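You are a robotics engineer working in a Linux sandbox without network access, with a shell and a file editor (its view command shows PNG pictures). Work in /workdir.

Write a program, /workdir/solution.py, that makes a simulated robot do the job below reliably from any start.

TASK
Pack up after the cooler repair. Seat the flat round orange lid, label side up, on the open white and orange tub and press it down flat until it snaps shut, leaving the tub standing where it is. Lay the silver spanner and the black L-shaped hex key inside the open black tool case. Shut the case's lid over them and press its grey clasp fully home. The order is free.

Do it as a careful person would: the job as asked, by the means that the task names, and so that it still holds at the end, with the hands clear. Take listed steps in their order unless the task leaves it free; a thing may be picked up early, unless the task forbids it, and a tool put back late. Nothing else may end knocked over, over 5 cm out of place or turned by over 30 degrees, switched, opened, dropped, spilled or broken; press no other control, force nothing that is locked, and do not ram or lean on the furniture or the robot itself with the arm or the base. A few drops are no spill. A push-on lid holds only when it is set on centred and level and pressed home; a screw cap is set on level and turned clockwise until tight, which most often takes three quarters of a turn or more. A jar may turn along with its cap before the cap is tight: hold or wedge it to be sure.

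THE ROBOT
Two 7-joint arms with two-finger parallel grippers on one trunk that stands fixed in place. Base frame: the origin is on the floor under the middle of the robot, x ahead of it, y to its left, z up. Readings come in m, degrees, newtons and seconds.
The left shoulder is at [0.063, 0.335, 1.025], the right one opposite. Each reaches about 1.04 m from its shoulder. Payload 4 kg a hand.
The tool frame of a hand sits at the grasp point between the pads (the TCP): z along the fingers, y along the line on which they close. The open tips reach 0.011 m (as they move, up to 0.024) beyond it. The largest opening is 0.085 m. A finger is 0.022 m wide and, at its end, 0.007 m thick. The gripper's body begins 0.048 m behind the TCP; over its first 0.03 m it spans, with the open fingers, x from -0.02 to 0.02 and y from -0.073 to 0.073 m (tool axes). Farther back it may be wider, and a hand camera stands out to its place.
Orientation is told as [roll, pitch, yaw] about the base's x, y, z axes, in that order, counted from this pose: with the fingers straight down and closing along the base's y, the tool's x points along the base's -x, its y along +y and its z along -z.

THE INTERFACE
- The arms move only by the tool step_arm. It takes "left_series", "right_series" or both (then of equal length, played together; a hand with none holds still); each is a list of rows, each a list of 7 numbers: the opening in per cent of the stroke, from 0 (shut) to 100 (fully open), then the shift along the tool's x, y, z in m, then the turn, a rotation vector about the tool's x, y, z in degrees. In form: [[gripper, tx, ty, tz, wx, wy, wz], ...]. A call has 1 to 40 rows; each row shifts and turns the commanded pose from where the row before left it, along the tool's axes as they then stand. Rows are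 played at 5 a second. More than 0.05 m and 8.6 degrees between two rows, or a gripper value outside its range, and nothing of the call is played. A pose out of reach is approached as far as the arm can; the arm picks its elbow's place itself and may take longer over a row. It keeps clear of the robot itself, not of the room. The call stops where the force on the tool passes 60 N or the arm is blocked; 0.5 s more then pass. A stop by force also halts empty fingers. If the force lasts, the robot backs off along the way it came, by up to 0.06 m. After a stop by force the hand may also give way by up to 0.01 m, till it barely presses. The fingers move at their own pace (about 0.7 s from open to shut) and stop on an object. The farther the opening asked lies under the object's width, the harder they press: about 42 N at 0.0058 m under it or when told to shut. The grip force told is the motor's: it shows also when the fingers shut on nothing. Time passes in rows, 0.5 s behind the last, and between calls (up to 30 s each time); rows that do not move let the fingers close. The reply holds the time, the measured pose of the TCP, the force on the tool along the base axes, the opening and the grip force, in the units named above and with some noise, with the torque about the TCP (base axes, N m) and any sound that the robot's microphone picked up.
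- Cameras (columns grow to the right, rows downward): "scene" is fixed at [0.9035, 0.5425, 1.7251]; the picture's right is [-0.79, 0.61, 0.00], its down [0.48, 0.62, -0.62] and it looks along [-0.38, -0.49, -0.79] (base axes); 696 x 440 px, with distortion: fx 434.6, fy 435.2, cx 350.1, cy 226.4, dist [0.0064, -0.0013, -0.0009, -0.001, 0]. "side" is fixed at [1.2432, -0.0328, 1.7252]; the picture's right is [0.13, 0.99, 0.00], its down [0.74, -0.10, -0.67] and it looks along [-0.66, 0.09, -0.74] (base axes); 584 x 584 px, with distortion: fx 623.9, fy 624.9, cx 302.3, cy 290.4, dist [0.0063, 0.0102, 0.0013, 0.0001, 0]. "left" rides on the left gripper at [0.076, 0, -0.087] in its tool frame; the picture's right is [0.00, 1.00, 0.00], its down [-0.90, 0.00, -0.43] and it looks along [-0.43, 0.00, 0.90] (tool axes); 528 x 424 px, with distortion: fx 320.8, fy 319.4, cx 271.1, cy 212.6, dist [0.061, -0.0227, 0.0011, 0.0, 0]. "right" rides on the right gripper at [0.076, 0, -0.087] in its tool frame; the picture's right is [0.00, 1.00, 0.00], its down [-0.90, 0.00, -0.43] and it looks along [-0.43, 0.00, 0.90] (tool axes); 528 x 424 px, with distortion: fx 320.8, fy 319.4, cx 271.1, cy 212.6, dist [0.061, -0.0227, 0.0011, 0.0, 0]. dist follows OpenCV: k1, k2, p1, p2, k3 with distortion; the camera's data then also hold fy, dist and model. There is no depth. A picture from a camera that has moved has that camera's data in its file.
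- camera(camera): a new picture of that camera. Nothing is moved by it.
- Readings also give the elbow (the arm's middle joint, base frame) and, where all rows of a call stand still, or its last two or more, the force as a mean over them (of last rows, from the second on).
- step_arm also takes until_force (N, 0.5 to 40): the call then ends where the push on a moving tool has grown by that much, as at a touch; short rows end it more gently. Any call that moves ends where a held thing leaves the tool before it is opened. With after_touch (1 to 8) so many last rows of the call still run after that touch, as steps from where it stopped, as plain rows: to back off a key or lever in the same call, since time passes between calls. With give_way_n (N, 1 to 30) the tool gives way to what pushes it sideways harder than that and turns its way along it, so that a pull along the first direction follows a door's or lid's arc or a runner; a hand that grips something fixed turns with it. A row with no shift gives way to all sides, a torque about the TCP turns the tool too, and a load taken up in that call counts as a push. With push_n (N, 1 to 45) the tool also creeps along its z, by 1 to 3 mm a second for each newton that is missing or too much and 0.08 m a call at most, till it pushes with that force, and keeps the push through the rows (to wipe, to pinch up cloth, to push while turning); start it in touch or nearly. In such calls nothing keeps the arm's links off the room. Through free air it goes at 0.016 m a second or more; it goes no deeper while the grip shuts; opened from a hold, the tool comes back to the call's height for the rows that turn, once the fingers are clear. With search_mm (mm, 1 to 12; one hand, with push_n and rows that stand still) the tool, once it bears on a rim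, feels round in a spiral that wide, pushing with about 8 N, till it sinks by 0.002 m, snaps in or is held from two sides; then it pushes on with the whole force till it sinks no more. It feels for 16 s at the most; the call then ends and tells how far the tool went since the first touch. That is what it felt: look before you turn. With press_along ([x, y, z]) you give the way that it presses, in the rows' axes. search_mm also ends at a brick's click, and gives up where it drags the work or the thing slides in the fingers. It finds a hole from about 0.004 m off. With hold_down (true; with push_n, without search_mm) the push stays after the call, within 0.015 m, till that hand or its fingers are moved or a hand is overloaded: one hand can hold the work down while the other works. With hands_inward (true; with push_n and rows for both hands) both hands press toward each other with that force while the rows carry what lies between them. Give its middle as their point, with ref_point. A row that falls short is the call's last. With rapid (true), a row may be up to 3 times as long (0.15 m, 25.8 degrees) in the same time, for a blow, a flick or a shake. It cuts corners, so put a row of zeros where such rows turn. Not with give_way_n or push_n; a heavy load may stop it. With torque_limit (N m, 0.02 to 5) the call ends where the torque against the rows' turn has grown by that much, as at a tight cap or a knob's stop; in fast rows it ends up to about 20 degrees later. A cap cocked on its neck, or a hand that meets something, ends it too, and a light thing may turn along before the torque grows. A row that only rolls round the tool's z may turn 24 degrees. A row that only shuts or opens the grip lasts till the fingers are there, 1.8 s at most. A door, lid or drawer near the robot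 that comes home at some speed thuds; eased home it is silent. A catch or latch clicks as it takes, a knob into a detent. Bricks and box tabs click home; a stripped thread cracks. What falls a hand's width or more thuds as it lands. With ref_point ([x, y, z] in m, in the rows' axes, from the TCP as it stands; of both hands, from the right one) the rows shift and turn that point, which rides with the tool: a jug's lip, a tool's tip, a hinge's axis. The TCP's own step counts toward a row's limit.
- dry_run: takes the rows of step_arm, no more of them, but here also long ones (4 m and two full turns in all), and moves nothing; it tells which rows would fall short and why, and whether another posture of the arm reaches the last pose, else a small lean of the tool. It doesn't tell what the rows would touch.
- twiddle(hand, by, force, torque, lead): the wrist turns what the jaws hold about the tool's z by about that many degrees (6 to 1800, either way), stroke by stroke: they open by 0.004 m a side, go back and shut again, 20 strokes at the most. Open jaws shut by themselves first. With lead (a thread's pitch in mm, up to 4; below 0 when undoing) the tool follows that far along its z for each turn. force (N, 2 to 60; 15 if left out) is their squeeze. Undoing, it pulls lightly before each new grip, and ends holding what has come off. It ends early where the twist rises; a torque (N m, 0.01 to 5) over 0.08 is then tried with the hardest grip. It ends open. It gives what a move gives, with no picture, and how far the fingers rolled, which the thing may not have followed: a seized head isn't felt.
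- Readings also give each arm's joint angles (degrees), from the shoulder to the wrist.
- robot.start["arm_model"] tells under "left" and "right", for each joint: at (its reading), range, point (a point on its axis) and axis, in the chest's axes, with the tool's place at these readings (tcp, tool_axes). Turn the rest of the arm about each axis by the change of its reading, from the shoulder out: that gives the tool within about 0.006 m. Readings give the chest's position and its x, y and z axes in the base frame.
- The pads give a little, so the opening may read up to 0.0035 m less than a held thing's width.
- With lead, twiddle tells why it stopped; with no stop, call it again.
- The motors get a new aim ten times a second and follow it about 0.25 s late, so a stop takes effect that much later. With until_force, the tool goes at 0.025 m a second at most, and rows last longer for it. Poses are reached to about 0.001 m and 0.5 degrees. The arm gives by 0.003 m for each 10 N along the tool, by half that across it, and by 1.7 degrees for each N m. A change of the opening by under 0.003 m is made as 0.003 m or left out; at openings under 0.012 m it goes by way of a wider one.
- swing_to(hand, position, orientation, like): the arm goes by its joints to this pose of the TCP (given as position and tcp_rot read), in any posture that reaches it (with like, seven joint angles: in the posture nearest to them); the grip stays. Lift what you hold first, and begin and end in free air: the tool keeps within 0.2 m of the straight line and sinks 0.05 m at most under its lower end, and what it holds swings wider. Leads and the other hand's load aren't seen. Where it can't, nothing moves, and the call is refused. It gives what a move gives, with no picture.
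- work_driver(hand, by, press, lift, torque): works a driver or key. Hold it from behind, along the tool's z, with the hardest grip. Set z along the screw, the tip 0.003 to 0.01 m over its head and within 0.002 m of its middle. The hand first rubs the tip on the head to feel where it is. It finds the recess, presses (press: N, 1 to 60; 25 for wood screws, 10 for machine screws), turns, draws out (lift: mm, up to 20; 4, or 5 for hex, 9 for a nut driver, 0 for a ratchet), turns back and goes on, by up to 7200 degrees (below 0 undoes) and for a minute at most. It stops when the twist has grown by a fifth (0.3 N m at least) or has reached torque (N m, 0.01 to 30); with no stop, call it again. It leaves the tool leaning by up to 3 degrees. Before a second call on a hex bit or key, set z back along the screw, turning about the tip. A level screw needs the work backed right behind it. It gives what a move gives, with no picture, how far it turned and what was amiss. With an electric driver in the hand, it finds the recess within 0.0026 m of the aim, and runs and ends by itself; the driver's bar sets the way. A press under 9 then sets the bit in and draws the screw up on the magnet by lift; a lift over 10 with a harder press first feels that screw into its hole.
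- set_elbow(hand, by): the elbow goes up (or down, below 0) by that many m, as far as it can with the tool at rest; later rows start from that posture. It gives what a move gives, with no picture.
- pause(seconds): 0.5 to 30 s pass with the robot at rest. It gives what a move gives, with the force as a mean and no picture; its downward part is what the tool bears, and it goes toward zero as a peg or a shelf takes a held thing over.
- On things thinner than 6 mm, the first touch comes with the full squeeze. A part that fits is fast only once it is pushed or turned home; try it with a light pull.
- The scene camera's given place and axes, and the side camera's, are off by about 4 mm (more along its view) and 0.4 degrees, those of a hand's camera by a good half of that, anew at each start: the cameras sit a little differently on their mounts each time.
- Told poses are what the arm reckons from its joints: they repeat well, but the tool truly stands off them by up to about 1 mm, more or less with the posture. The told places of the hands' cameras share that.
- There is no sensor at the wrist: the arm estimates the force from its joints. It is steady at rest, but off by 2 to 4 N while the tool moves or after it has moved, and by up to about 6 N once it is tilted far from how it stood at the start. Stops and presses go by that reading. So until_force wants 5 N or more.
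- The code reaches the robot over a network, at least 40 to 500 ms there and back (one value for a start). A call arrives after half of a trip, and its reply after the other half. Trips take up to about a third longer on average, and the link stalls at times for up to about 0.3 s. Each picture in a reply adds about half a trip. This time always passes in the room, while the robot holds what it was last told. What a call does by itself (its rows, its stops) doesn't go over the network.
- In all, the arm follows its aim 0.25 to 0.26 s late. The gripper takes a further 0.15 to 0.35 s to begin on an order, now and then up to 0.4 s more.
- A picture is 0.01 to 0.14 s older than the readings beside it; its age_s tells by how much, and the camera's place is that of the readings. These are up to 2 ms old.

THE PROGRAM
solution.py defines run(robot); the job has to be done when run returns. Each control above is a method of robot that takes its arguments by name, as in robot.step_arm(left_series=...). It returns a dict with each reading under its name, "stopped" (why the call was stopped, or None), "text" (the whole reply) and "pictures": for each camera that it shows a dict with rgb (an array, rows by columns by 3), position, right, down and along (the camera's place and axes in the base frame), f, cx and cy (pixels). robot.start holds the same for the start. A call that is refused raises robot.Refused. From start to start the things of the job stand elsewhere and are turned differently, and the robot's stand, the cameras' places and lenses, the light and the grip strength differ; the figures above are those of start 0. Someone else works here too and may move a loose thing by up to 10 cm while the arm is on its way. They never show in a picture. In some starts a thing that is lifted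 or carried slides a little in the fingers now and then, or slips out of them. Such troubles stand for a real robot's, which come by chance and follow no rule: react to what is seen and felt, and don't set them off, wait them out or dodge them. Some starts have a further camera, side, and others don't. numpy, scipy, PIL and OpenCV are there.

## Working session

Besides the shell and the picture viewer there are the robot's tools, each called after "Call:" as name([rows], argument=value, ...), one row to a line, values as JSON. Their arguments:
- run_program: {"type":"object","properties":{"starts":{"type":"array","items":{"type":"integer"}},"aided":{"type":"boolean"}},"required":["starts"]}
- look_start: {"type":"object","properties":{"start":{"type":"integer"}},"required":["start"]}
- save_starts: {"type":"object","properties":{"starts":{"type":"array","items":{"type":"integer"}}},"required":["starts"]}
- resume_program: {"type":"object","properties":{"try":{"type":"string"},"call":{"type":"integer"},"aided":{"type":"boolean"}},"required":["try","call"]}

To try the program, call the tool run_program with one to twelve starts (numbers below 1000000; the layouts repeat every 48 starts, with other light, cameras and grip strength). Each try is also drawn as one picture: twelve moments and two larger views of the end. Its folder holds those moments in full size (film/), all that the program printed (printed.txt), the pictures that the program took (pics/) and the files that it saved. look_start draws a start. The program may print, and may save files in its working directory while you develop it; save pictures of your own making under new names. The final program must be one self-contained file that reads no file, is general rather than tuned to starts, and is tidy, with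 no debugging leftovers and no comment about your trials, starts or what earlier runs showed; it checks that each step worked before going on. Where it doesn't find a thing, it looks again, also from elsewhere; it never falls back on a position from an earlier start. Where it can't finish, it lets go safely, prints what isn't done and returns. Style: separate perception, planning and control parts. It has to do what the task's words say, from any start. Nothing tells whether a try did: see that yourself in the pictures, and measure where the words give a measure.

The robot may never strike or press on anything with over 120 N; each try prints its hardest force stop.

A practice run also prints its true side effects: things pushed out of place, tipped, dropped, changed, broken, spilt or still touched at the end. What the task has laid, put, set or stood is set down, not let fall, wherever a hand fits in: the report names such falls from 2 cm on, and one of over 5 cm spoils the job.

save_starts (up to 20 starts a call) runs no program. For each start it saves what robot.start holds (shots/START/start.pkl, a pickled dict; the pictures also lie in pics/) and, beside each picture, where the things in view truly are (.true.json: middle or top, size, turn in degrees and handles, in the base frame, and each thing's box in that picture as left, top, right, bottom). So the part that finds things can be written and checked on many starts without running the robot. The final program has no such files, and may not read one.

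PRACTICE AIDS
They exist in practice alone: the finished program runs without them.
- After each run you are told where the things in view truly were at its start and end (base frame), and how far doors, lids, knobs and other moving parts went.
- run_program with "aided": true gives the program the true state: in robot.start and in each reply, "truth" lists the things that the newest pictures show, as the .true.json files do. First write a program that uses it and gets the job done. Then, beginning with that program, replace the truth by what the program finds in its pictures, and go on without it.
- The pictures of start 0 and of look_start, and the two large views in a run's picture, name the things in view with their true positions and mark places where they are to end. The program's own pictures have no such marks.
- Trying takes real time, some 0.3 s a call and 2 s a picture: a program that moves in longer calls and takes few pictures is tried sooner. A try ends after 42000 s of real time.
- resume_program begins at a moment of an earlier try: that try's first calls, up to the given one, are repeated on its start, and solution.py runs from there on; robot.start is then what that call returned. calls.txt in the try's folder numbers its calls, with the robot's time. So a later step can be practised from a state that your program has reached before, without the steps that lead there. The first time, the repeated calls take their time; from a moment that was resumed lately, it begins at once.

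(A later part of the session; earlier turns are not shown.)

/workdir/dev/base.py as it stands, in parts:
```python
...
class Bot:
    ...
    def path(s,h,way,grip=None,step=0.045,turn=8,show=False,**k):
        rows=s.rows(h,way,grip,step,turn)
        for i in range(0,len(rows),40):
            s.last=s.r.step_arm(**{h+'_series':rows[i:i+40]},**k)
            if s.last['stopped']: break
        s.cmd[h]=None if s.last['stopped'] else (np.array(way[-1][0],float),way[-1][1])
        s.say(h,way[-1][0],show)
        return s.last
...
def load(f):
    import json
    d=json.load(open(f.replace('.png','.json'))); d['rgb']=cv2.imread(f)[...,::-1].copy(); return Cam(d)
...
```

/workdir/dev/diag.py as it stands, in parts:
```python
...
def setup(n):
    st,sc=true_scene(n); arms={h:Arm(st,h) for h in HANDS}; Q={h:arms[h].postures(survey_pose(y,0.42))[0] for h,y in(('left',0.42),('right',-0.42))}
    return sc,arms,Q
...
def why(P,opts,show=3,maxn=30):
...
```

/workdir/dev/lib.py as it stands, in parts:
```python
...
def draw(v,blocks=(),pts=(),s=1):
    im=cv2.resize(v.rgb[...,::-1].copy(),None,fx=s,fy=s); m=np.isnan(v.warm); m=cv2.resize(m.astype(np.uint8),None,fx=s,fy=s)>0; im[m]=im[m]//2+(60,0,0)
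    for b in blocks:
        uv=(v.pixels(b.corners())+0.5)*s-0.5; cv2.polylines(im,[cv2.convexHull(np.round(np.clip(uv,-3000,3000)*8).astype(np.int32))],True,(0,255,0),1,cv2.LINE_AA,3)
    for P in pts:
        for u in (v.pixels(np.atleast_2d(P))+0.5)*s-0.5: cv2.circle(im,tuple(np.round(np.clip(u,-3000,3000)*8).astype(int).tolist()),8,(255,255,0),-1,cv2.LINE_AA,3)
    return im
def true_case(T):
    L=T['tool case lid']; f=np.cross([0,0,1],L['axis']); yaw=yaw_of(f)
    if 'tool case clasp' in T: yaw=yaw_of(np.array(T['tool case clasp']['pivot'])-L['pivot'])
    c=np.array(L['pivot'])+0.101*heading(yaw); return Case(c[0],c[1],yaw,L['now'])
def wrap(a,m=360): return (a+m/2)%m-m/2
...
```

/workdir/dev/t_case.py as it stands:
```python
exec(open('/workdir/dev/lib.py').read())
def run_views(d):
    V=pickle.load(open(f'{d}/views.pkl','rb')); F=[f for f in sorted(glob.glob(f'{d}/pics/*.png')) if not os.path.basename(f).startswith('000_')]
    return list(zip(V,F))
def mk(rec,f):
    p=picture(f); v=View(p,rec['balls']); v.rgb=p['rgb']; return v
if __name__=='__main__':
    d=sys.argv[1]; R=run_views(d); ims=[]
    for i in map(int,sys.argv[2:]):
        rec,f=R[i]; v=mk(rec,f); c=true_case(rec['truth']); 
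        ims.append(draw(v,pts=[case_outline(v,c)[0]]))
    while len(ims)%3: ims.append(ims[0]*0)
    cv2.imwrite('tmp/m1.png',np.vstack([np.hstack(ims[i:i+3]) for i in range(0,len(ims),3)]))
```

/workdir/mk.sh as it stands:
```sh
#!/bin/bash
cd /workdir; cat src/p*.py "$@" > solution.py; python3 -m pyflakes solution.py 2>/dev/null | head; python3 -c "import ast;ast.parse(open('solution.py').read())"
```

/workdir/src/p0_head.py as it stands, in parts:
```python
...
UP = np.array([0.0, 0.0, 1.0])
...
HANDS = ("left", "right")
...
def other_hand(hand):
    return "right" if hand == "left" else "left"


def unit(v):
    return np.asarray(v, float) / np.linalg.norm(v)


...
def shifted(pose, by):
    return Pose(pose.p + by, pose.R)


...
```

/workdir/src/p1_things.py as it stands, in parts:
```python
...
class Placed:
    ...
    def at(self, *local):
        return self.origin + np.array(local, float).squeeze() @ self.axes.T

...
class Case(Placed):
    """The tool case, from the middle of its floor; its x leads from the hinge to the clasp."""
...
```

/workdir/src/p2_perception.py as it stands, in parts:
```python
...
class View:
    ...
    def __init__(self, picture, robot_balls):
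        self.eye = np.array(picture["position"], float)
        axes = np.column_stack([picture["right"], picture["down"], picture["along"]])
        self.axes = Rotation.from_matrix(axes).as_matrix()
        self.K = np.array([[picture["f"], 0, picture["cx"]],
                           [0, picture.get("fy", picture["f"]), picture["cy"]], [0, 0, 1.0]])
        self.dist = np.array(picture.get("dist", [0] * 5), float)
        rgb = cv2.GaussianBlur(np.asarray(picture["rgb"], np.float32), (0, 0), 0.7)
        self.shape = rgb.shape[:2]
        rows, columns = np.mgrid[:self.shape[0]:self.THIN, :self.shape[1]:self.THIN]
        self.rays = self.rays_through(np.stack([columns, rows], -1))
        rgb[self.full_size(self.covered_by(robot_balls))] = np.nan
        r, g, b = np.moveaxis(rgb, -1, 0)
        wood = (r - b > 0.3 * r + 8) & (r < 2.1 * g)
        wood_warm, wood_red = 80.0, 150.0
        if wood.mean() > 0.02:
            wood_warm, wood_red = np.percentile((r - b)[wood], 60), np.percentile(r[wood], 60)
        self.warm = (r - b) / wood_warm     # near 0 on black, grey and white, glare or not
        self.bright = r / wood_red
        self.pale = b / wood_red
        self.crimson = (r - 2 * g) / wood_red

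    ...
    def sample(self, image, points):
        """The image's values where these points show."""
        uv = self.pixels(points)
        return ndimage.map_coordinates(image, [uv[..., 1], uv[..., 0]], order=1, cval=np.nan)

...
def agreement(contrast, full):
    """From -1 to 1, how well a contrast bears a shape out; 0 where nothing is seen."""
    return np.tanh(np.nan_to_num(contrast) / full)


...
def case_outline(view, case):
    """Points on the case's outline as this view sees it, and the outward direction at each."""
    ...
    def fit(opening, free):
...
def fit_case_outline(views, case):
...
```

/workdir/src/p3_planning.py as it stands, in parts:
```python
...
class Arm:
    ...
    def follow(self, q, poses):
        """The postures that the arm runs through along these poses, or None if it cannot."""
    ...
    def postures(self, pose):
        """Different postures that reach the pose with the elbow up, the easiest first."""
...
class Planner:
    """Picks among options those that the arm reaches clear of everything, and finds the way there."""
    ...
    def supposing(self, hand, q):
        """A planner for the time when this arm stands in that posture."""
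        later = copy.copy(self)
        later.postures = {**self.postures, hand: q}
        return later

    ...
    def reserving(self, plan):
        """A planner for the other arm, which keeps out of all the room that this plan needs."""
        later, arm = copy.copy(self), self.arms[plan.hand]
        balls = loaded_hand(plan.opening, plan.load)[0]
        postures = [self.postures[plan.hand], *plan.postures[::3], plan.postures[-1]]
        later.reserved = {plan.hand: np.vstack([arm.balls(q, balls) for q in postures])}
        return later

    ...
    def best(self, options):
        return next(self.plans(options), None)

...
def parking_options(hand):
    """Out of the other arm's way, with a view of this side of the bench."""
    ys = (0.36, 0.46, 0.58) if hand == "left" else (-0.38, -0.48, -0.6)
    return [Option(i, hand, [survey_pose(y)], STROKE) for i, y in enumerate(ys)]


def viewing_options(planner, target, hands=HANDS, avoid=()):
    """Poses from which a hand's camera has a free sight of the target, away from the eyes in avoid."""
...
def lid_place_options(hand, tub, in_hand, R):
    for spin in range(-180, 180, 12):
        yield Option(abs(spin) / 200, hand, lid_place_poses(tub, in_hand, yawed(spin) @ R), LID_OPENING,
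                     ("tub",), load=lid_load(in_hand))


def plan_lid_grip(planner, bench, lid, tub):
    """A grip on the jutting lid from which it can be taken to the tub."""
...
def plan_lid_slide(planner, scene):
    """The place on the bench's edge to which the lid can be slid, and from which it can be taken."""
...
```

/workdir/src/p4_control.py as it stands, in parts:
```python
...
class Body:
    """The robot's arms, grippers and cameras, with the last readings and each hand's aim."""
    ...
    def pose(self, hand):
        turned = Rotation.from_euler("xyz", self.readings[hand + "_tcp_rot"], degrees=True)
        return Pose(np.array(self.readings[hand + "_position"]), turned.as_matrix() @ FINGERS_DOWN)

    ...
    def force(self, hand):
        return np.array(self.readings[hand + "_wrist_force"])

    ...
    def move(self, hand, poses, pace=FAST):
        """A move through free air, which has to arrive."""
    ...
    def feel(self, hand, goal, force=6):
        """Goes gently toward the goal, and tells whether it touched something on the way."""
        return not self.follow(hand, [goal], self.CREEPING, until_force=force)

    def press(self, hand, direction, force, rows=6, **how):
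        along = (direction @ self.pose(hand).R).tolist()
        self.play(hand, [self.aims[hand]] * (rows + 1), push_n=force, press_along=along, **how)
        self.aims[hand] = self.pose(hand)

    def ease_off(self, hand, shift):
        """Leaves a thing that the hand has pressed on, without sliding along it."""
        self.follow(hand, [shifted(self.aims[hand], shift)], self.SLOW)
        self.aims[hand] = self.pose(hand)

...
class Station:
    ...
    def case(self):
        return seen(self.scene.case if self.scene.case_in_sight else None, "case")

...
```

View /workdir/tmp/m1.png

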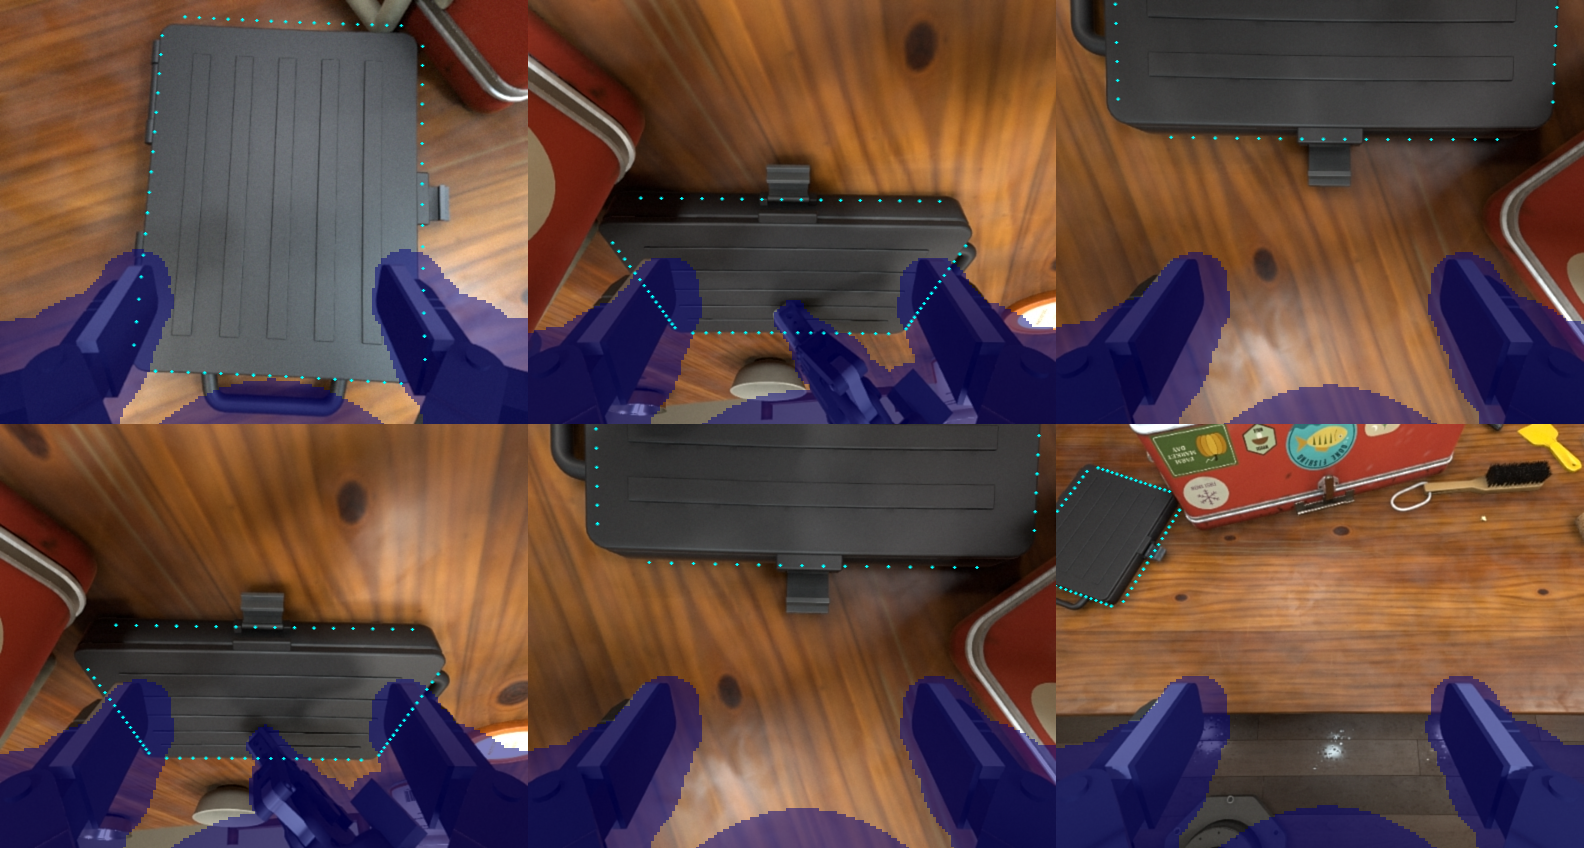

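```bash
cd /workdir && python3 - <<'EOF'
import pickle
V=pickle.load(open('runs/021_start1/views.pkl','rb'))
for k,t in V[26]['truth'].items():
    if 'case' in k: print(k,t)
print(V[26]['seen'])
EOF
cat > dev/t_px.py <<'EOF'
exec(open('/workdir/dev/t_case.py').read().split("if __name__")[0])
ims=[]
for d,i in [('runs/021_start1',26),('runs/021_start1',32),('runs/021_start1',24),('runs/021_start8',29),('runs/021_start0',16),('runs/021_start19',18)]:
    rec,f=run_views(d)[i]; v=mk(rec,f); rgb=cv2.GaussianBlur(v.rgb.astype(np.float32),(0,0),0.7); r,g,b=np.moveaxis(rgb,-1,0)
    c=(r-b)/(r+b+10)
    ims.append(np.vstack([cv2.resize(v.rgb[...,::-1],None,fx=.6,fy=.6),cv2.cvtColor(cv2.resize(np.clip(c*300+40,0,255).astype(np.uint8),None,fx=.6,fy=.6),cv2.COLOR_GRAY2BGR),cv2.cvtColor(cv2.resize(np.clip(np.nan_to_num(v.warm+v.bright)*100,0,255).astype(np.uint8),None,fx=.6,fy=.6),cv2.COLOR_GRAY2BGR)]))
cv2.imwrite('tmp/m1.png',np.hstack(ims))
EOF
python3 dev/t_px.py
```

```text
tool case {'name': 'tool case', 'top': [0.834, 0.066, 0.884], 'size': [0.18, 0.24], 'yaw': -111.0}
tool case lid {'name': 'tool case lid', 'centre': [0.833, 0.065, 0.91], 'handles': [[0.796, -0.033, 0.909]], 'moves': 'turns', 'axis': [-0.94, 0.35, 0.0], 'pivot': [0.869, 0.16, 0.908], 'now': -0.0, 'shut_open': [0.0, 105.0]}
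tool case clasp {'name': 'tool case clasp', 'centre': [0.792, -0.044, 0.889], 'handles': [[0.788, -0.056, 0.891]], 'moves': 'turns', 'axis': [0.94, -0.35, 0.0], 'pivot': [0.797, -0.031, 0.892], 'now': 75.0, 'shut_open': [0.0, 75.0]}
tool case body {'name': 'tool case', 'centre': [0.816, 0.069, 0.893], 'size': [0.207, 0.296, 0.026], 'yaw': -111.0, 'tilt': 0, 'foot_top_z': [0.88, 0.906]}
['hand cleaner tub', 'spanner', 'tool case', 'hex key', 'tool case lid', 'tool case clasp', 'tool case', 'plain end carrying handle', 'stoneware bowl', 'lid', 'cooler latch', 'steel-belted cooler', 'cooler lid']
```

View /workdir/tmp/m1.png

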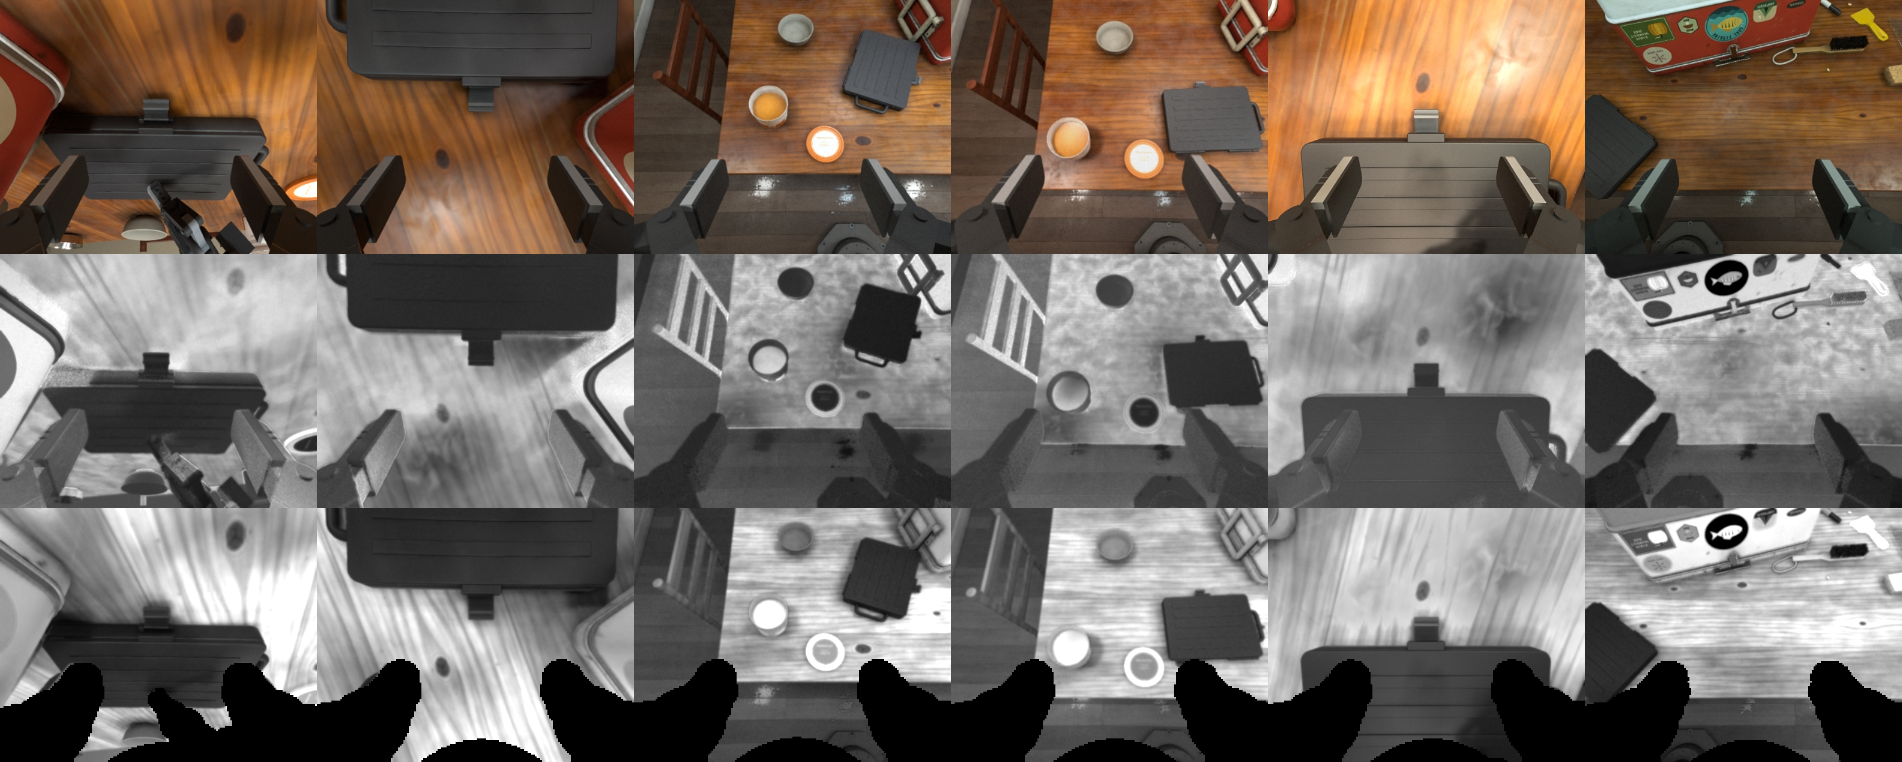

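```bash
cd /workdir && python3 - <<'EOF'
import re
p='src/p2_perception.py'; s=open(p).read()
s=s.replace("""        self.bright = r / wood_red
""","""        self.tint = (r - b) / (r + b + 10)  # the same in shadow as in light
        self.bright = r / wood_red
""")
open(p,'w').write(s)
EOF
cat > dev/t_fit.py <<'EOF'
exec(open('/workdir/dev/t_case.py').read().split("if __name__")[0])
def tcase(T):
    t=T['tool case']; c=true_case(T) if 'tool case lid' in T else None
    return Case(t['top'][0],t['top'][1],c.yaw if c and abs(wrap(c.yaw-t['yaw']))<0.8 else t['yaw'],c.opening if c else 92)
D=[]
for d in sorted(glob.glob('runs/02[1-9]_start*')):
    if not os.path.exists(d+'/views.pkl'): continue
    R=run_views(d); last=None
    for i,(rec,f) in enumerate(R):
        if 'tool case' not in rec['truth']: continue
        if 'check_case' in rec['where']: D.append((d,i,rec['where'].split('<')[1],[mk(rec,f)],tcase(rec['truth'])))
        elif 'glance' in rec['where'] and rec['camera']=='right':
            c=tcase(rec['truth']); key=(tuple(c.origin.round(2)),round(c.opening/10))
            if key!=last: D.append((d,i,'glance',[mk(*R[i-1]),mk(rec,f)],c))
            last=key
def evaluate(fit,verbose=False):
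    rng=np.random.default_rng(0); E={}
    for d,i,w,V,c in D:
        for rep in range(2):
            g=fit(V,Case(*(c.origin[:2]+rng.normal(0,0.005,2)),c.yaw+rng.normal(0,2),c.opening))
            e=np.r_[1000*((g.origin-c.origin)@c.axes)[:2],wrap(g.yaw-c.yaw),1000*((g.at(0.12,0,0)-c.at(0.12,0,0))@c.axes)[:2]]
            E.setdefault(w+(' shut' if c.opening<10 else ''),[]).append(e)
            if verbose and rep==0: print(d[5:],i,w,c.opening,e.round(1))
    for w,e in E.items(): e=np.array(e); print(f'{w:20s} n={len(e)} mean',e.mean(0).round(1),'rms',np.sqrt((e**2).mean(0)).round(1),'max',np.abs(e).max(0).round(1))
if __name__=='__main__':
    np.set_printoptions(suppress=True)
    evaluate(fit_case_outline)
    old=outline_agreement
    for name,fn in [('tint',lambda v,i,o: agreement(v.sample(v.tint,o)-v.sample(v.tint,i),0.25)),
                    ('both',lambda v,i,o: agreement(v.sample(v.tint,o)-v.sample(v.tint,i),0.25)+0.5*agreement(v.sample(v.bright,o)-v.sample(v.bright,i),0.4))]:
        outline_agreement=lambda view,points,outward,gap: fn(view,points-gap*outward,points+gap*outward)
        print(name); evaluate(fit_case_outline)
EOF
python3 dev/t_fit.py
```

```text
transfer_tool        n=18 mean [ 0.5  1.5 -0.   0.5  1.5] rms [1.9 5.9 0.8 1.9 6.1] max [ 4.1 23.   1.6  4.1 24.2]
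glance               n=10 mean [-1.  -4.   0.2 -1.  -3.6] rms [3.9 8.9 0.5 3.9 8.8] max [ 8.3 27.5  0.8  8.3 27.7]
shut_case            n=10 mean [-2.4 -3.8  0.  -2.4 -3.8] rms [4.7 7.2 0.3 4.7 7.1] max [ 6.4 10.8  0.6  6.4  9.7]
glance shut          n=32 mean [-4.3 -1.1  0.3 -4.3 -0.5] rms [6.1 2.2 0.8 6.1 1.2] max [9.4 4.2 1.2 9.5 2.7]
close_clasp shut     n=22 mean [1.8 0.5 0.1 1.8 0.7] rms [4.2 6.9 1.1 4.2 7.1] max [ 8.4 17.3  4.2  8.3 17.4]
drag_case shut       n=12 mean [-3.1  0.7  0.1 -3.1  1. ] rms [7.8 4.  0.6 7.8 4. ] max [20.6 11.9  2.2 20.6 11.7]
tint
transfer_tool        n=18 mean [0.6 2.8 0.  0.5 2.9] rms [4.2 6.8 1.2 4.3 6.7] max [13.2 18.   4.7 13.6 18. ]
glance               n=10 mean [-2.2  0.4  0.1 -2.2  0.6] rms [5.1 1.2 0.6 5.1 1.8] max [10.1  2.9  1.2 10.1  3.6]
shut_case            n=10 mean [-2.4 -4.6 -0.1 -2.4 -5. ] rms [5.8 6.1 1.  5.9 6. ] max [ 8.4 11.1  1.9  8.4 10.4]
glance shut          n=32 mean [-4.   0.3 -0.1 -4.   0.1] rms [6.1 0.8 0.5 6.1 1.5] max [9.5 1.8 1.5 9.5 3.7]
close_clasp shut     n=22 mean [ 0.4  0.  -0.5  0.3 -0.9] rms [2.8 5.  1.5 2.8 4.9] max [ 5.8 11.7  3.9  5.8 14.1]
drag_case shut       n=12 mean [-0.2 -1.  -0.  -0.2 -1. ] rms [7.  2.9 0.2 7.  3. ] max [19.   6.8  0.4 19.   6.9]
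both
transfer_tool        n=18 mean [1.9 1.9 0.6 1.9 3. ] rms [2.5 4.7 0.8 2.5 5.1] max [ 4.2 10.3  1.7  4.2 10.7]
glance               n=10 mean [-1.7 -0.3  0.3 -1.7  0.4] rms [4.4 1.1 0.5 4.4 1.5] max [9.3 2.2 0.7 9.3 2.4]
shut_case            n=10 mean [-1.7 -4.4  0.3 -1.7 -3.8] rms [4.6 6.2 0.5 4.6 5.6] max [ 7.  11.6  0.9  7.   9.7]
glance shut          n=32 mean [-4.2 -0.3  0.  -4.2 -0.2] rms [6.1 0.9 0.5 6.1 1. ] max [9.8 1.7 1.  9.8 2. ]
close_clasp shut     n=22 mean [ 1.   0.5 -0.3  1.  -0.1] rms [2.5 7.  1.1 2.5 7. ] max [ 5.8 16.8  3.2  5.8 16.9]
drag_case shut       n=12 mean [-1.4  0.5 -0.  -1.4  0.4] rms [9.3 3.8 0.2 9.3 3.6] max [22.  11.   0.3 22.  10.4]
```

```bash
cd /workdir && cat > dev/t_fit2.py <<'EOF'
exec(open('/workdir/dev/t_fit.py').read().split("if __name__=='__main__':\n    np")[0])
np.set_printoptions(suppress=True)
outline_agreement=lambda v,p,o,g: agreement(v.sample(v.tint,p+g*o)-v.sample(v.tint,p-g*o),0.25)
ims=[]
for d,i,w,V,c in D:
    g=fit_case_outline(V,c); e=np.r_[1000*((g.origin-c.origin)@c.axes)[:2],wrap(g.yaw-c.yaw)]
    print(d[5:],i,w,c.opening,e.round(1),(1000*(g.origin-c.origin)[:2]).round(1))
    if np.abs(e).max()>6 and w!='glance' or (w=='glance' and np.abs(e).max()>9): ims.append(draw(V[0],pts=[case_outline(V[0],c)[0]]))
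ims=ims[:9]
while len(ims)%3: ims.append(ims[0]*0)
cv2.imwrite('tmp/m1.png',np.vstack([np.hstack(ims[i:i+3]) for i in range(0,len(ims),3)]))
EOF
python3 dev/t_fit2.py
```

```text
021_start0 4 transfer_tool 92.1 [1.6 1.9 0.3] [ 2.2 -1. ]
021_start0 7 glance 92.1 [-1.3  0.1  0.2] [-0.2  1.3]
021_start0 9 transfer_tool 92.1 [1.9 1.2 0.3] [ 1.7 -1.5]
021_start0 13 shut_case 92.3 [-1.1 -2.8 -0.7] [-3.   0.3]
021_start0 15 glance -0.0 [-2.1 -0.1  0. ] [-0.8  2. ]
021_start0 16 close_clasp -0.0 [-4.3  1.3  0.2] [0.  4.5]
021_start0 18 glance -0.0 [-2.6  0.1 -0.1] [-0.7  2.5]
021_start0 19 close_clasp -0.0 [-0.8  1.6  0. ] [1.3 1.3]
021_start0 21 glance -0.0 [-5.8  0.9  0.5] [-1.2  5.8]
021_start0 22 close_clasp -0.0 [-0.9  1.2 -0.2] [0.8 1.3]
021_start0 24 glance -0.0 [-6.5  0.6  0. ] [-1.7  6.2]
021_start0 25 close_clasp -0.0 [-1.  -2.6 -0.1] [-2.8  0. ]
021_start1 5 glance 92.1 [-9.9 -0.6 -0.3] [3.  9.5]
021_start1 7 transfer_tool 92.1 [2.5 4.7 0.1] [ 3.5 -4. ]
021_start1 8 transfer_tool 92.1 [2.3 3.8 0.3] [ 2.8 -3.5]
021_start1 13 transfer_tool 92.1 [-0.8 -3.5  0.8] [-3.  2.]
021_start1 17 shut_case 92.1 [-8.3 -2.1 -1.6] [1.  8.5]
021_start1 19 glance -0.0 [-9.1  0.8  0. ] [4.  8.3]
021_start1 20 drag_case -0.0 [-2.2 -5.4  0.8] [-4.2  4. ]
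021_start1 22 glance -0.0 [-7.3  1.   1. ] [3.5 6.5]
021_start1 23 drag_case -0.0 [-2.1 -0.   0. ] [0.8 2. ]
021_start1 26 close_clasp -0.0 [ 5.4  2.6 -0.8] [ 0.5 -6. ]
021_start1 29 drag_case -0.0 [ 1.7  2.  -0.1] [ 1.3 -2.3]
021_start1 31 glance -0.0 [-8.2 -0.2  0.8] [2.8 7.8]
021_start1 32 close_clasp -0.0 [-9.1  1.4 -0.3] [4.5 8. ]
021_start1 34 glance -0.0 [-8.4 -0.5 -0.1] [2.5 8. ]
021_start1 35 close_clasp -0.0 [ 3.9  3.9 -0.4] [ 2.2 -5. ]
021_start1 38 close_clasp -0.0 [-4.8  0.6  0.4] [2.2 4.2]
021_start1 40 glance -0.0 [-8.6  0.8 -0.3] [3.8 7.8]
021_start1 41 drag_case -0.0 [-2.  -6.9  0. ] [-5.7  4.2]
021_start1 43 glance -0.0 [-9.5 -0.6  0.6] [3. 9.]
021_start19 4 transfer_tool 92.1 [ 1.7 -2.5 -0.1] [0.2 3. ]
021_start19 7 glance 92.2 [-3.6  1.6 -0.7] [ 1.8 -3.5]
021_start19 12 transfer_tool 92.2 [0.5 1.4 1.4] [-1.2 -0.8]
021_start19 15 glance 105.0 [-0.2  1.1  1.1] [-0.5 -1. ]
021_start19 16 shut_case 105.0 [-1.1 -8.8  0.8] [6.2 6.3]
021_start19 18 glance -0.0 [-2.4  1.9 -0.4] [ 0.8 -3. ]
021_start19 19 close_clasp -0.0 [ 0.1  0.7 -0.3] [-0.5 -0.5]
021_start19 22 glance -0.0 [-2.6  1.8  0.2] [ 1. -3.]
021_start8 5 glance 92.1 [ 4.  -0.5 -0.2] [ 4.  -0.5]
021_start8 7 transfer_tool 92.1 [ 3.7 -4.3 -0.1] [ 3.8 -4.3]
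021_start8 15 transfer_tool 92.1 [ 4.1  7.7 -0.3] [4.  7.8]
021_start8 19 shut_case 92.2 [ 6.7 -5.3  0. ] [ 6.8 -5.3]
021_start8 22 shut_case 92.2 [-2.   2.3  0.4] [-2.   2.3]
021_start8 24 glance -0.0 [ 3.7 -0.  -0.4] [3.7 0. ]
021_start8 25 drag_case -0.0 [ 3.7 -0.8 -0.3] [ 3.8 -0.8]
021_start8 27 glance -0.0 [ 1.7 -0.8 -0.7] [ 1.8 -0.8]
021_start8 28 close_clasp -0.0 [ 2.3  1.  -0.3] [2.2 1. ]
021_start8 30 glance -0.0 [ 2.5 -0.6 -1.7] [ 2.5 -0.5]
021_start8 31 close_clasp -0.0 [-0.5  0.8 -0.4] [-0.5  0.8]
021_start8 35 drag_case -0.0 [ 3.2 -0.7 -0.2] [ 3.3 -0.5]
021_start8 37 glance -0.0 [ 3.   0.1 -0.5] [3.  0.3]
```

```bash
cd /workdir && awk '$2>296 && $2<312' runs/021_start1/calls.txt; awk '$2>163 && $2<176' runs/021_start0/calls.txt
cat > dev/j4.py <<'EOF'
def run(robot):
    robot.start.setdefault('pictures',{})
    body=Body(robot); hand='left' if body.pose('left').p[2]<body.pose('right').p[2] else 'right'; body.openings[hand]=0
    def say(t): print(t,body.pose(hand).p.round(4),body.force(hand),body.readings['stopped'],body.readings.get(hand+'_moment'))
    say('start'); p0=body.pose(hand)
    for f in (15,20,25,30,35,40):
        body.press(hand,-UP,f,6,hold_down=True); say(f)
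        if body.readings['stopped']: break
    body.ease_off(hand,0.03*UP); body.move(hand,[shifted(p0,0.005*UP)],body.SLOW); body.feel(hand,shifted(p0,-0.01*UP)); say('again')
    for f in (15,25,35,42):
        body.press(hand,unit(body.pose(hand).R[:,2]*0.5-UP),f,6,hold_down=True); say(('half',f))
        if body.readings['stopped']: break
    body.ease_off(hand,0.03*UP); body.move(hand,[shifted(p0,0.005*UP)],body.SLOW); body.feel(hand,shifted(p0,-0.01*UP)); say('again'); p1=body.pose(hand)
    for d in (0.005,0.01,0.015,0.02,0.025,0.03):
        body.follow(hand,[shifted(p1,-d*UP)],body.CREEPING); say(('depth',d))
        if body.readings['stopped']: break
EOF
./mk.sh dev/j4.py
```

```text
142 297.4 s step_arm
143 299.6 s step_arm
144 301.0 s step_arm
145 303.9 s step_arm
146 307.4 s step_arm
147 307.9 s camera
148 310.4 s step_arm
87 163.8 s swing_to
88 165.9 s step_arm
89 167.7 s step_arm
90 170.2 s step_arm
91 173.3 s step_arm
92 173.4 s camera
93 175.4 s step_arm
```

Call:
resume_program(try="021_start1", call=145)

```text
start 1: the program ran to its end; ended at 343 s after 20 calls; force stops 0; side effects: tool case lid is still touched; picture: runs/022_start1/film.png
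truly, at the start (base frame, m): hand cleaner tub middle [0.67, 0.438, 0.925], turned -98.0 degrees; spanner middle [0.742, -0.505, 0.883], turned 101.0 degrees; tool case top [0.834, 0.069, 0.884], turned -111.0 degrees; hex key middle [0.567, -0.313, 0.882], turned 97.0 degrees; tool case lid middle [0.872, 0.168, 1.01], turned to 92.1 degrees (shut 0.0, open 105.0); tool case clasp middle [0.792, -0.041, 0.889], turned to 75.0 degrees (shut 0.0, open 75.0)
truly, at the end (base frame, m): hand cleaner tub middle [0.67, 0.438, 0.925], turned -98.0 degrees; spanner middle [0.817, 0.071, 0.887], turned -157.0 degrees; tool case top [0.845, 0.062, 0.884], turned -111.0 degrees; hex key middle [0.865, 0.016, 0.886], turned 157.0 degrees; tool case lid middle [0.844, 0.062, 0.91], turned to -0.0 degrees (shut 0.0, open 105.0); tool case clasp middle [0.803, -0.048, 0.889], turned to 75.0 degrees (shut 0.0, open 75.0); tool case middle [0.827, 0.066, 0.893], turned -111.0 degrees; plain end carrying handle middle [1.001, -0.047, 0.942], turned to -0.0 degrees (shut 0.0, open 168.0); stoneware bowl middle [0.98, 0.36, 0.903], turned -90.0 degrees; lid middle [0.57, 0.27, 0.885], turned -90.0 degrees; cooler latch middle [0.904, -0.388, 0.944], turned to -0.0 degrees (shut 0.0, open 90.0); steel-belted cooler middle [1.081, -0.336, 1.052], turned -74.0 degrees; cooler lid middle [1.083, -0.335, 0.895], turned to -0.0 degrees (shut 0.0, open 100.0)
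truly, parts that move: tool case lid turns from 0 (shut) to 105 (open) degrees: 92.1 at the start, -0 to 105 on the way, -0 at the end; tool case clasp turns from 0 (shut) to 75 (open) degrees: 75 at the start, 75 to 75 on the way, 75 at the end; cooler latch turns from 0 (shut) to 90 (open) degrees: -0 at the start, -0 to -0 on the way, -0 at the end; cooler lid turns from 0 (shut) to 100 (open) degrees: -0 at the start, -0 to -0 on the way, -0 at the end; plain end carrying handle turns from 0 (shut) to 168 (open) degrees: -0 at the start, -0 to -0 on the way, -0 at the end
start [0.8293 0.088  0.9393] [-2.3 -0.6  3.3] stopped in row 9 (left hand): the force on the tool changed by as much as was asked; the commanded pose now lies on the row's line, as far along as the tool got [-0.05, -0.26, -0.01]
15 [0.8293 0.0881 0.9391] [-5.6  0.8 13.9] None [0.05, -0.28, 0.0]
20 [0.8296 0.0879 0.939 ] [-8.6  2.  19.6] None [0.04, -0.27, -0.01]
25 [0.8303 0.0877 0.9392] [-8.4  2.3 24.5] None [-0.05, -0.14, -0.06]
30 [0.8303 0.0877 0.9392] [-11.    3.2  29.9] None [-0.03, -0.11, -0.05]
35 [0.8317 0.0873 0.9392] [-3.2 -1.1  3.1] stopped in row 6 (left hand): the arm was blocked; the commanded pose is now the measured one [0.05, -0.11, 0.07]
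again [0.8294 0.0884 0.9394] [-1.9 -0.3  1.9] stopped in row 6 (left hand): the force on the tool changed by as much as was asked; the commanded pose now lies on the row's line, as far along as the tool got [0.01, -0.28, 0.02]
('half', 15) [0.8312 0.0879 0.9392] [-6.6  1.7 13.3] None [-0.24, -0.2, 0.01]
('half', 25) [0.8354 0.0864 0.9391] [-9.1  1.3 23.2] None [-0.2, -0.16, 0.07]
('half', 35) [0.8384 0.0855 0.9391] [-3.  -0.8  3.6] stopped in row 6 (left hand): the arm was blocked; the commanded pose is now the measured one [-0.13, -0.13, 0.01]
again [0.83   0.0876 0.9392] [-2.4 -1.2  1.8] stopped in row 6 (left hand): the force on the tool changed by as much as was asked; the commanded pose now lies on the row's line, as far along as the tool got [0.12, -0.42, 0.1]
('depth', 0.005) [0.8299 0.0876 0.9391] [-1.4 -0.5  5.6] None [0.04, -0.42, 0.01]
('depth', 0.01) [0.8299 0.0876 0.9391] [-5.3  0.4 10.5] None [0.07, -0.34, 0.01]
('depth', 0.015) [0.8298 0.0876 0.939 ] [-6.6  1.1 14.8] None [0.1, -0.28, -0.06]
('depth', 0.02) [0.83   0.0875 0.9389] [-8.2  1.5 19.2] None [0.1, -0.25, -0.06]
('depth', 0.025) [0.8299 0.0875 0.9388] [-9.5  1.3 23.4] None [0.09, -0.23, -0.03]
('depth', 0.03) [0.8321 0.0869 0.9389] [-9.2  0.3 28.2] None [0.23, -0.16, 0.21]
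```

Call:
resume_program(try="021_start0", call=90)

```text
start 0: the program ran to its end; ended at 205 s after 23 calls; force stops 0; side effects: tool case lid is still touched; picture: runs/023_start0/film.png
truly, at the start (base frame, m): hand cleaner tub middle [0.891, 0.255, 0.925], turned 29.0 degrees; spanner middle [0.73, -0.285, 0.883], turned 25.0 degrees; tool case top [0.646, 0.104, 0.884], turned -73.0 degrees; hex key middle [0.575, -0.242, 0.882], turned -22.0 degrees; tool case lid middle [0.615, 0.206, 1.01], turned to 92.1 degrees (shut 0.0, open 105.0); tool case clasp middle [0.68, -0.009, 0.889], turned to 75.0 degrees (shut 0.0, open 75.0); lid middle [0.57, 0.32, 0.885], turned -90.0 degrees
truly, at the end (base frame, m): hand cleaner tub middle [0.891, 0.255, 0.925], turned 29.0 degrees; spanner middle [0.663, 0.083, 0.887], turned 24.0 degrees; tool case top [0.658, 0.111, 0.884], turned -74.0 degrees; hex key middle [0.624, 0.132, 0.886], turned 24.0 degrees; tool case lid middle [0.659, 0.11, 0.91], turned to -0.0 degrees (shut 0.0, open 105.0); tool case clasp middle [0.692, -0.002, 0.889], turned to 75.0 degrees (shut 0.0, open 75.0); tool case middle [0.642, 0.102, 0.893], turned -74.0 degrees; lid middle [0.57, 0.32, 0.885], turned -90.0 degrees; plain end carrying handle middle [1.001, 0.003, 0.942], turned to -0.0 degrees (shut 0.0, open 168.0); stoneware bowl middle [0.98, 0.41, 0.903], turned -90.0 degrees
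truly, parts that move: tool case lid turns from 0 (shut) to 105 (open) degrees: 92.1 at the start, -0 to 92.3 on the way, -0 at the end; tool case clasp turns from 0 (shut) to 75 (open) degrees: 75 at the start, 75 to 75 on the way, 75 at the end; cooler latch turns from 0 (shut) to 90 (open) degrees: -0 at the start, -0 to -0 on the way, -0 at the end; cooler lid turns from 0 (shut) to 100 (open) degrees: -0 at the start, -0 to -0 on the way, -0 at the end; plain end carrying handle turns from 0 (shut) to 168 (open) degrees: -0 at the start, -0 to -0 on the way, -0 at the end
start [0.6217 0.1413 0.9365] [ 0.7 -0.7  1.4] stopped in row 9 (right hand): the force on the tool changed by as much as was asked; the commanded pose now lies on the row's line, as far along as the tool got [0.16, 0.13, 0.39]
15 [0.6218 0.1415 0.9362] [-2.7 -4.3 14.4] None [0.09, 0.0, 0.3]
20 [0.6218 0.1415 0.936 ] [-3.5 -4.1 20.5] None [0.09, -0.09, 0.28]
25 [0.6216 0.1415 0.9357] [-5.4 -5.5 25.7] None [0.07, -0.15, 0.28]
30 [0.6216 0.1415 0.9356] [-6.6 -6.4 30. ] None [0.06, -0.18, 0.26]
35 [0.622  0.142  0.9354] [-8.2 -7.5 35.1] None [0.09, -0.21, 0.25]
40 [0.6221 0.1419 0.9355] [-9.8 -8.4 41.1] None [0.1, -0.28, 0.27]
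again [0.6213 0.1409 0.9364] [ 1.3 -0.7  0.5] stopped in row 4 (right hand): the force on the tool changed by as much as was asked; the commanded pose now lies on the row's line, as far along as the tool got [0.27, 0.1, 0.28]
('half', 15) [0.6242 0.1424 0.9362] [-4.9 -2.3 13.7] None [0.18, -0.19, 0.22]
('half', 25) [0.6276 0.144  0.9359] [-7.3 -4.7 23.3] None [0.33, -0.31, 0.36]
('half', 35) [0.6304 0.1451 0.9359] [-10.4  -4.8  33.1] None [0.16, -0.37, 0.22]
('half', 42) [0.6326 0.1463 0.9361] [-2.4 -1.2  1.7] stopped in row 6 (right hand): the arm was blocked; the commanded pose is now the measured one [0.15, -0.25, 0.27]
again [0.6214 0.1411 0.9364] [-0.6 -0.4  0.4] stopped in row 5 (right hand): the force on the tool changed by as much as was asked; the commanded pose now lies on the row's line, as far along as the tool got [0.03, -0.1, 0.19]
('depth', 0.005) [0.6214 0.1413 0.9364] [-2.2 -1.9  6.5] None [0.06, -0.05, 0.22]
('depth', 0.01) [0.6213 0.1413 0.9362] [-3.8 -3.  11.8] None [0.05, -0.07, 0.22]
('depth', 0.015) [0.6214 0.1414 0.9361] [-5.7 -3.8 17. ] None [0.02, -0.12, 0.17]
('depth', 0.02) [0.6216 0.1416 0.936 ] [-6.  -3.9 20.7] None [0.05, -0.2, 0.22]
('depth', 0.025) [0.6215 0.1414 0.9359] [-7.9 -5.1 26.1] None [0.02, -0.25, 0.2]
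('depth', 0.03) [0.6217 0.1416 0.9358] [-8.9 -6.4 31.1] None [0.0, -0.27, 0.14]
```

```bash
cd /workdir && cat dev/t_plan.py dev/lay.py | head -60; cat > dev/t_lid.py <<'EOF'
exec(open('/workdir/dev/diag.py').read())
for n in map(int,sys.argv[1:]):
    sc,arms,Q=setup(n); Q={h:arms[h].postures(parking_options(h)[0].poses[0])[0] for h in HANDS}
    sc.case.opening=0; P=Planner(arms,sc,Q); t=time.time()
    goal=plan_lid_slide(P,sc)
    if goal is None: print(n,'no slide'); continue
    sc.lid=goal; P=Planner(arms,sc,Q); g=plan_lid_grip(P,sc.bench,goal,sc.tub); pose=g.poses[1]; ih=(goal-pose.p)@pose.R
    sc.lid=None; P=Planner(arms,sc,Q).supposing(g.hand,g.postures[-1]); pl=P.best(lid_place_options(g.hand,sc.tub,ih,pose.R))
    P2=P.supposing(g.hand,pl.postures[0]).reserving(pl); w=other_hand(g.hand)
    opts=list(viewing_options(P2,sc.tub,[w])); b=P2.best(opts)
    print(n,g.hand,g.way,'tub',sc.tub.round(2),'swing' if pl.route is not None else 'straight',len(opts),b and round(b.cost,2),f'{time.time()-t:.1f}s')
    if not b: why(P2,list(viewing_options(P2,sc.tub,[w])))
EOF
python3 dev/t_lid.py 0 1 8 19 3 15
```

```text
exec(open('/workdir/dev/lib.py').read())
def d(o,*a): return 'NONE' if o is None else f"{o.hand[0]}{o.cost:.1f}{'' if o.route is None else 's%d'%len(o.route)}"+''.join(f' {x}' for x in a)
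def test(n):
    st,sc=true_scene(n); arms={h:Arm(st,h) for h in HANDS}; Q={h:arms[h].postures(survey_pose(y,0.42))[0] for h,y in(('left',0.42),('right',-0.42))}; o=f'{n} '; t0=time.time(); laid=[]
    for k,t in sc.tools.items():
        P=Planner(arms,sc,Q); g=plan_tool_transfer(P,t,0,sc.case,laid)
        p=g and P.supposing(g.hand,g.postures[-1]).best(tool_place_options(P,g.hand,t,g.poses[1],0,sc.case,laid))
        o+=f'{k[0]}:{d(g,g and g.leans[:2])}>{d(p)} '
        if p: laid.append(p.laid)
    t1=time.time(); P=Planner(arms,sc,Q); l=P.best(lowering_options(sc.case)); o+=f'low:{d(l,l and round(float(np.degrees(np.arccos(-l.way[1][2])))),l and l.way[2])} '
    t2=time.time(); sc.case.opening=0; P=Planner(arms,sc,Q); c=plan_clasping(P,sc.case); h=c and plan_holding(P,c,sc.case); o+=f'clasp:{d(c,c and c.lean)} hold:{d(h,h and round(float(np.degrees(np.arccos(-h.poses[0].R[2,2])))),h and h.back)} '
    t3=time.time(); goal=plan_lid_slide(P,sc)
    if goal is None: o+='slide NONE'
    else:
        s=P.best(stroke_options(P,[sc.lid,goal],('lid','bench'))); g=plan_lid_grip(P,sc.bench,goal,sc.tub); o+=f'slide {goal[1]-sc.lid[1]:.2f} {d(s)} grip:{d(g,g.way)} '
        sc.lid=sc.tub+0.005*UP; P=Planner(arms,sc,Q); o+='press:'+d(P.best(stroke_options(P,[sc.lid],('lid','tub'))))
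    return o+' t'+str(np.diff([t0,t1,t2,t3,time.time()]).round().astype(int))
from multiprocessing import Pool
for r in Pool(2).imap(test,eval(sys.argv[1])): print(r,flush=True)
import json,glob,numpy as np,pickle
def layout(n):
    T={}
    for f in sorted(glob.glob(f'/workdir/shots/{n}/pics/*.true.json')):
        for t in json.load(open(f))['things']:
            k=t['name']
            if k=='tool case' and 'top' not in t: k='case body'
            T.setdefault(k,t)
    return T
if __name__=='__main__':
  for n in range(36):
    T=layout(n); o=f'{n:2d} '
    for k in('spanner','hex key'):
        t=T.get(k)
        if not t: o+=' '*28; continue
        c=np.array(t['handles'][0]); d=c[:2]-[0.063,-0.335]; a=(t['yaw']-np.degrees(np.arctan2(d[1],d[0]))+90)%180-90
        o+=f"{k[:2]} {c[0]:.2f} {c[1]:5.2f} r={np.hypot(*d):.2f} a={a:3.0f} | "
    L=T.get('tool case lid'); C=T.get('tool case clasp')
    if L:
        H=np.array(L['pivot']); ax=np.array(L['axis']); f=np.cross([0,0,1],ax); c=H+0.101*f
        o+=f"case {c[0]:.2f} {c[1]:5.2f} f={np.degrees(np.arctan2(f[1],f[0])):4.0f} {L['now']:.0f} | "
    t=T.get('hand cleaner tub'); o+=f"tub {t['centre'][:2]}" if t else ''
    t=T.get('lid'); o+=f" lid {t['centre'][:2]}" if t else ''
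    print(o,[k for k in T if k not in('spanner','hex key','tool case lid','tool case clasp','hand cleaner tub','lid','tool case','case body')])
0 left (-35, -1) tub [0.89 0.26 0.97] straight 26 None 6.4s
   {'far': 25, 'cooler': 1} least stretch 0.724
      (np.float64(-0.0153), 'cooler', '0/1', (0.0, 0.052, -0.075, 0.019), 'right', {})
1 left (35, 1) tub [0.67 0.44 0.97] straight 18 None 1.9s
   {'far': 18} least stretch 0.886
8 left (35, 1) tub [0.56 0.48 0.97] straight 18 None 2.8s
   {'far': 18} least stretch 0.864
19 right (25, -1) tub [0.72 0.35 0.97] straight 20 0.75 2.0s
3 right (25, 1) tub [0.75 0.28 0.97] straight 22 0.76 1.9s
15 left (35, 1) tub [0.61 0.46 0.97] straight 20 None 2.7s
   {'far': 20} least stretch 0.812
```

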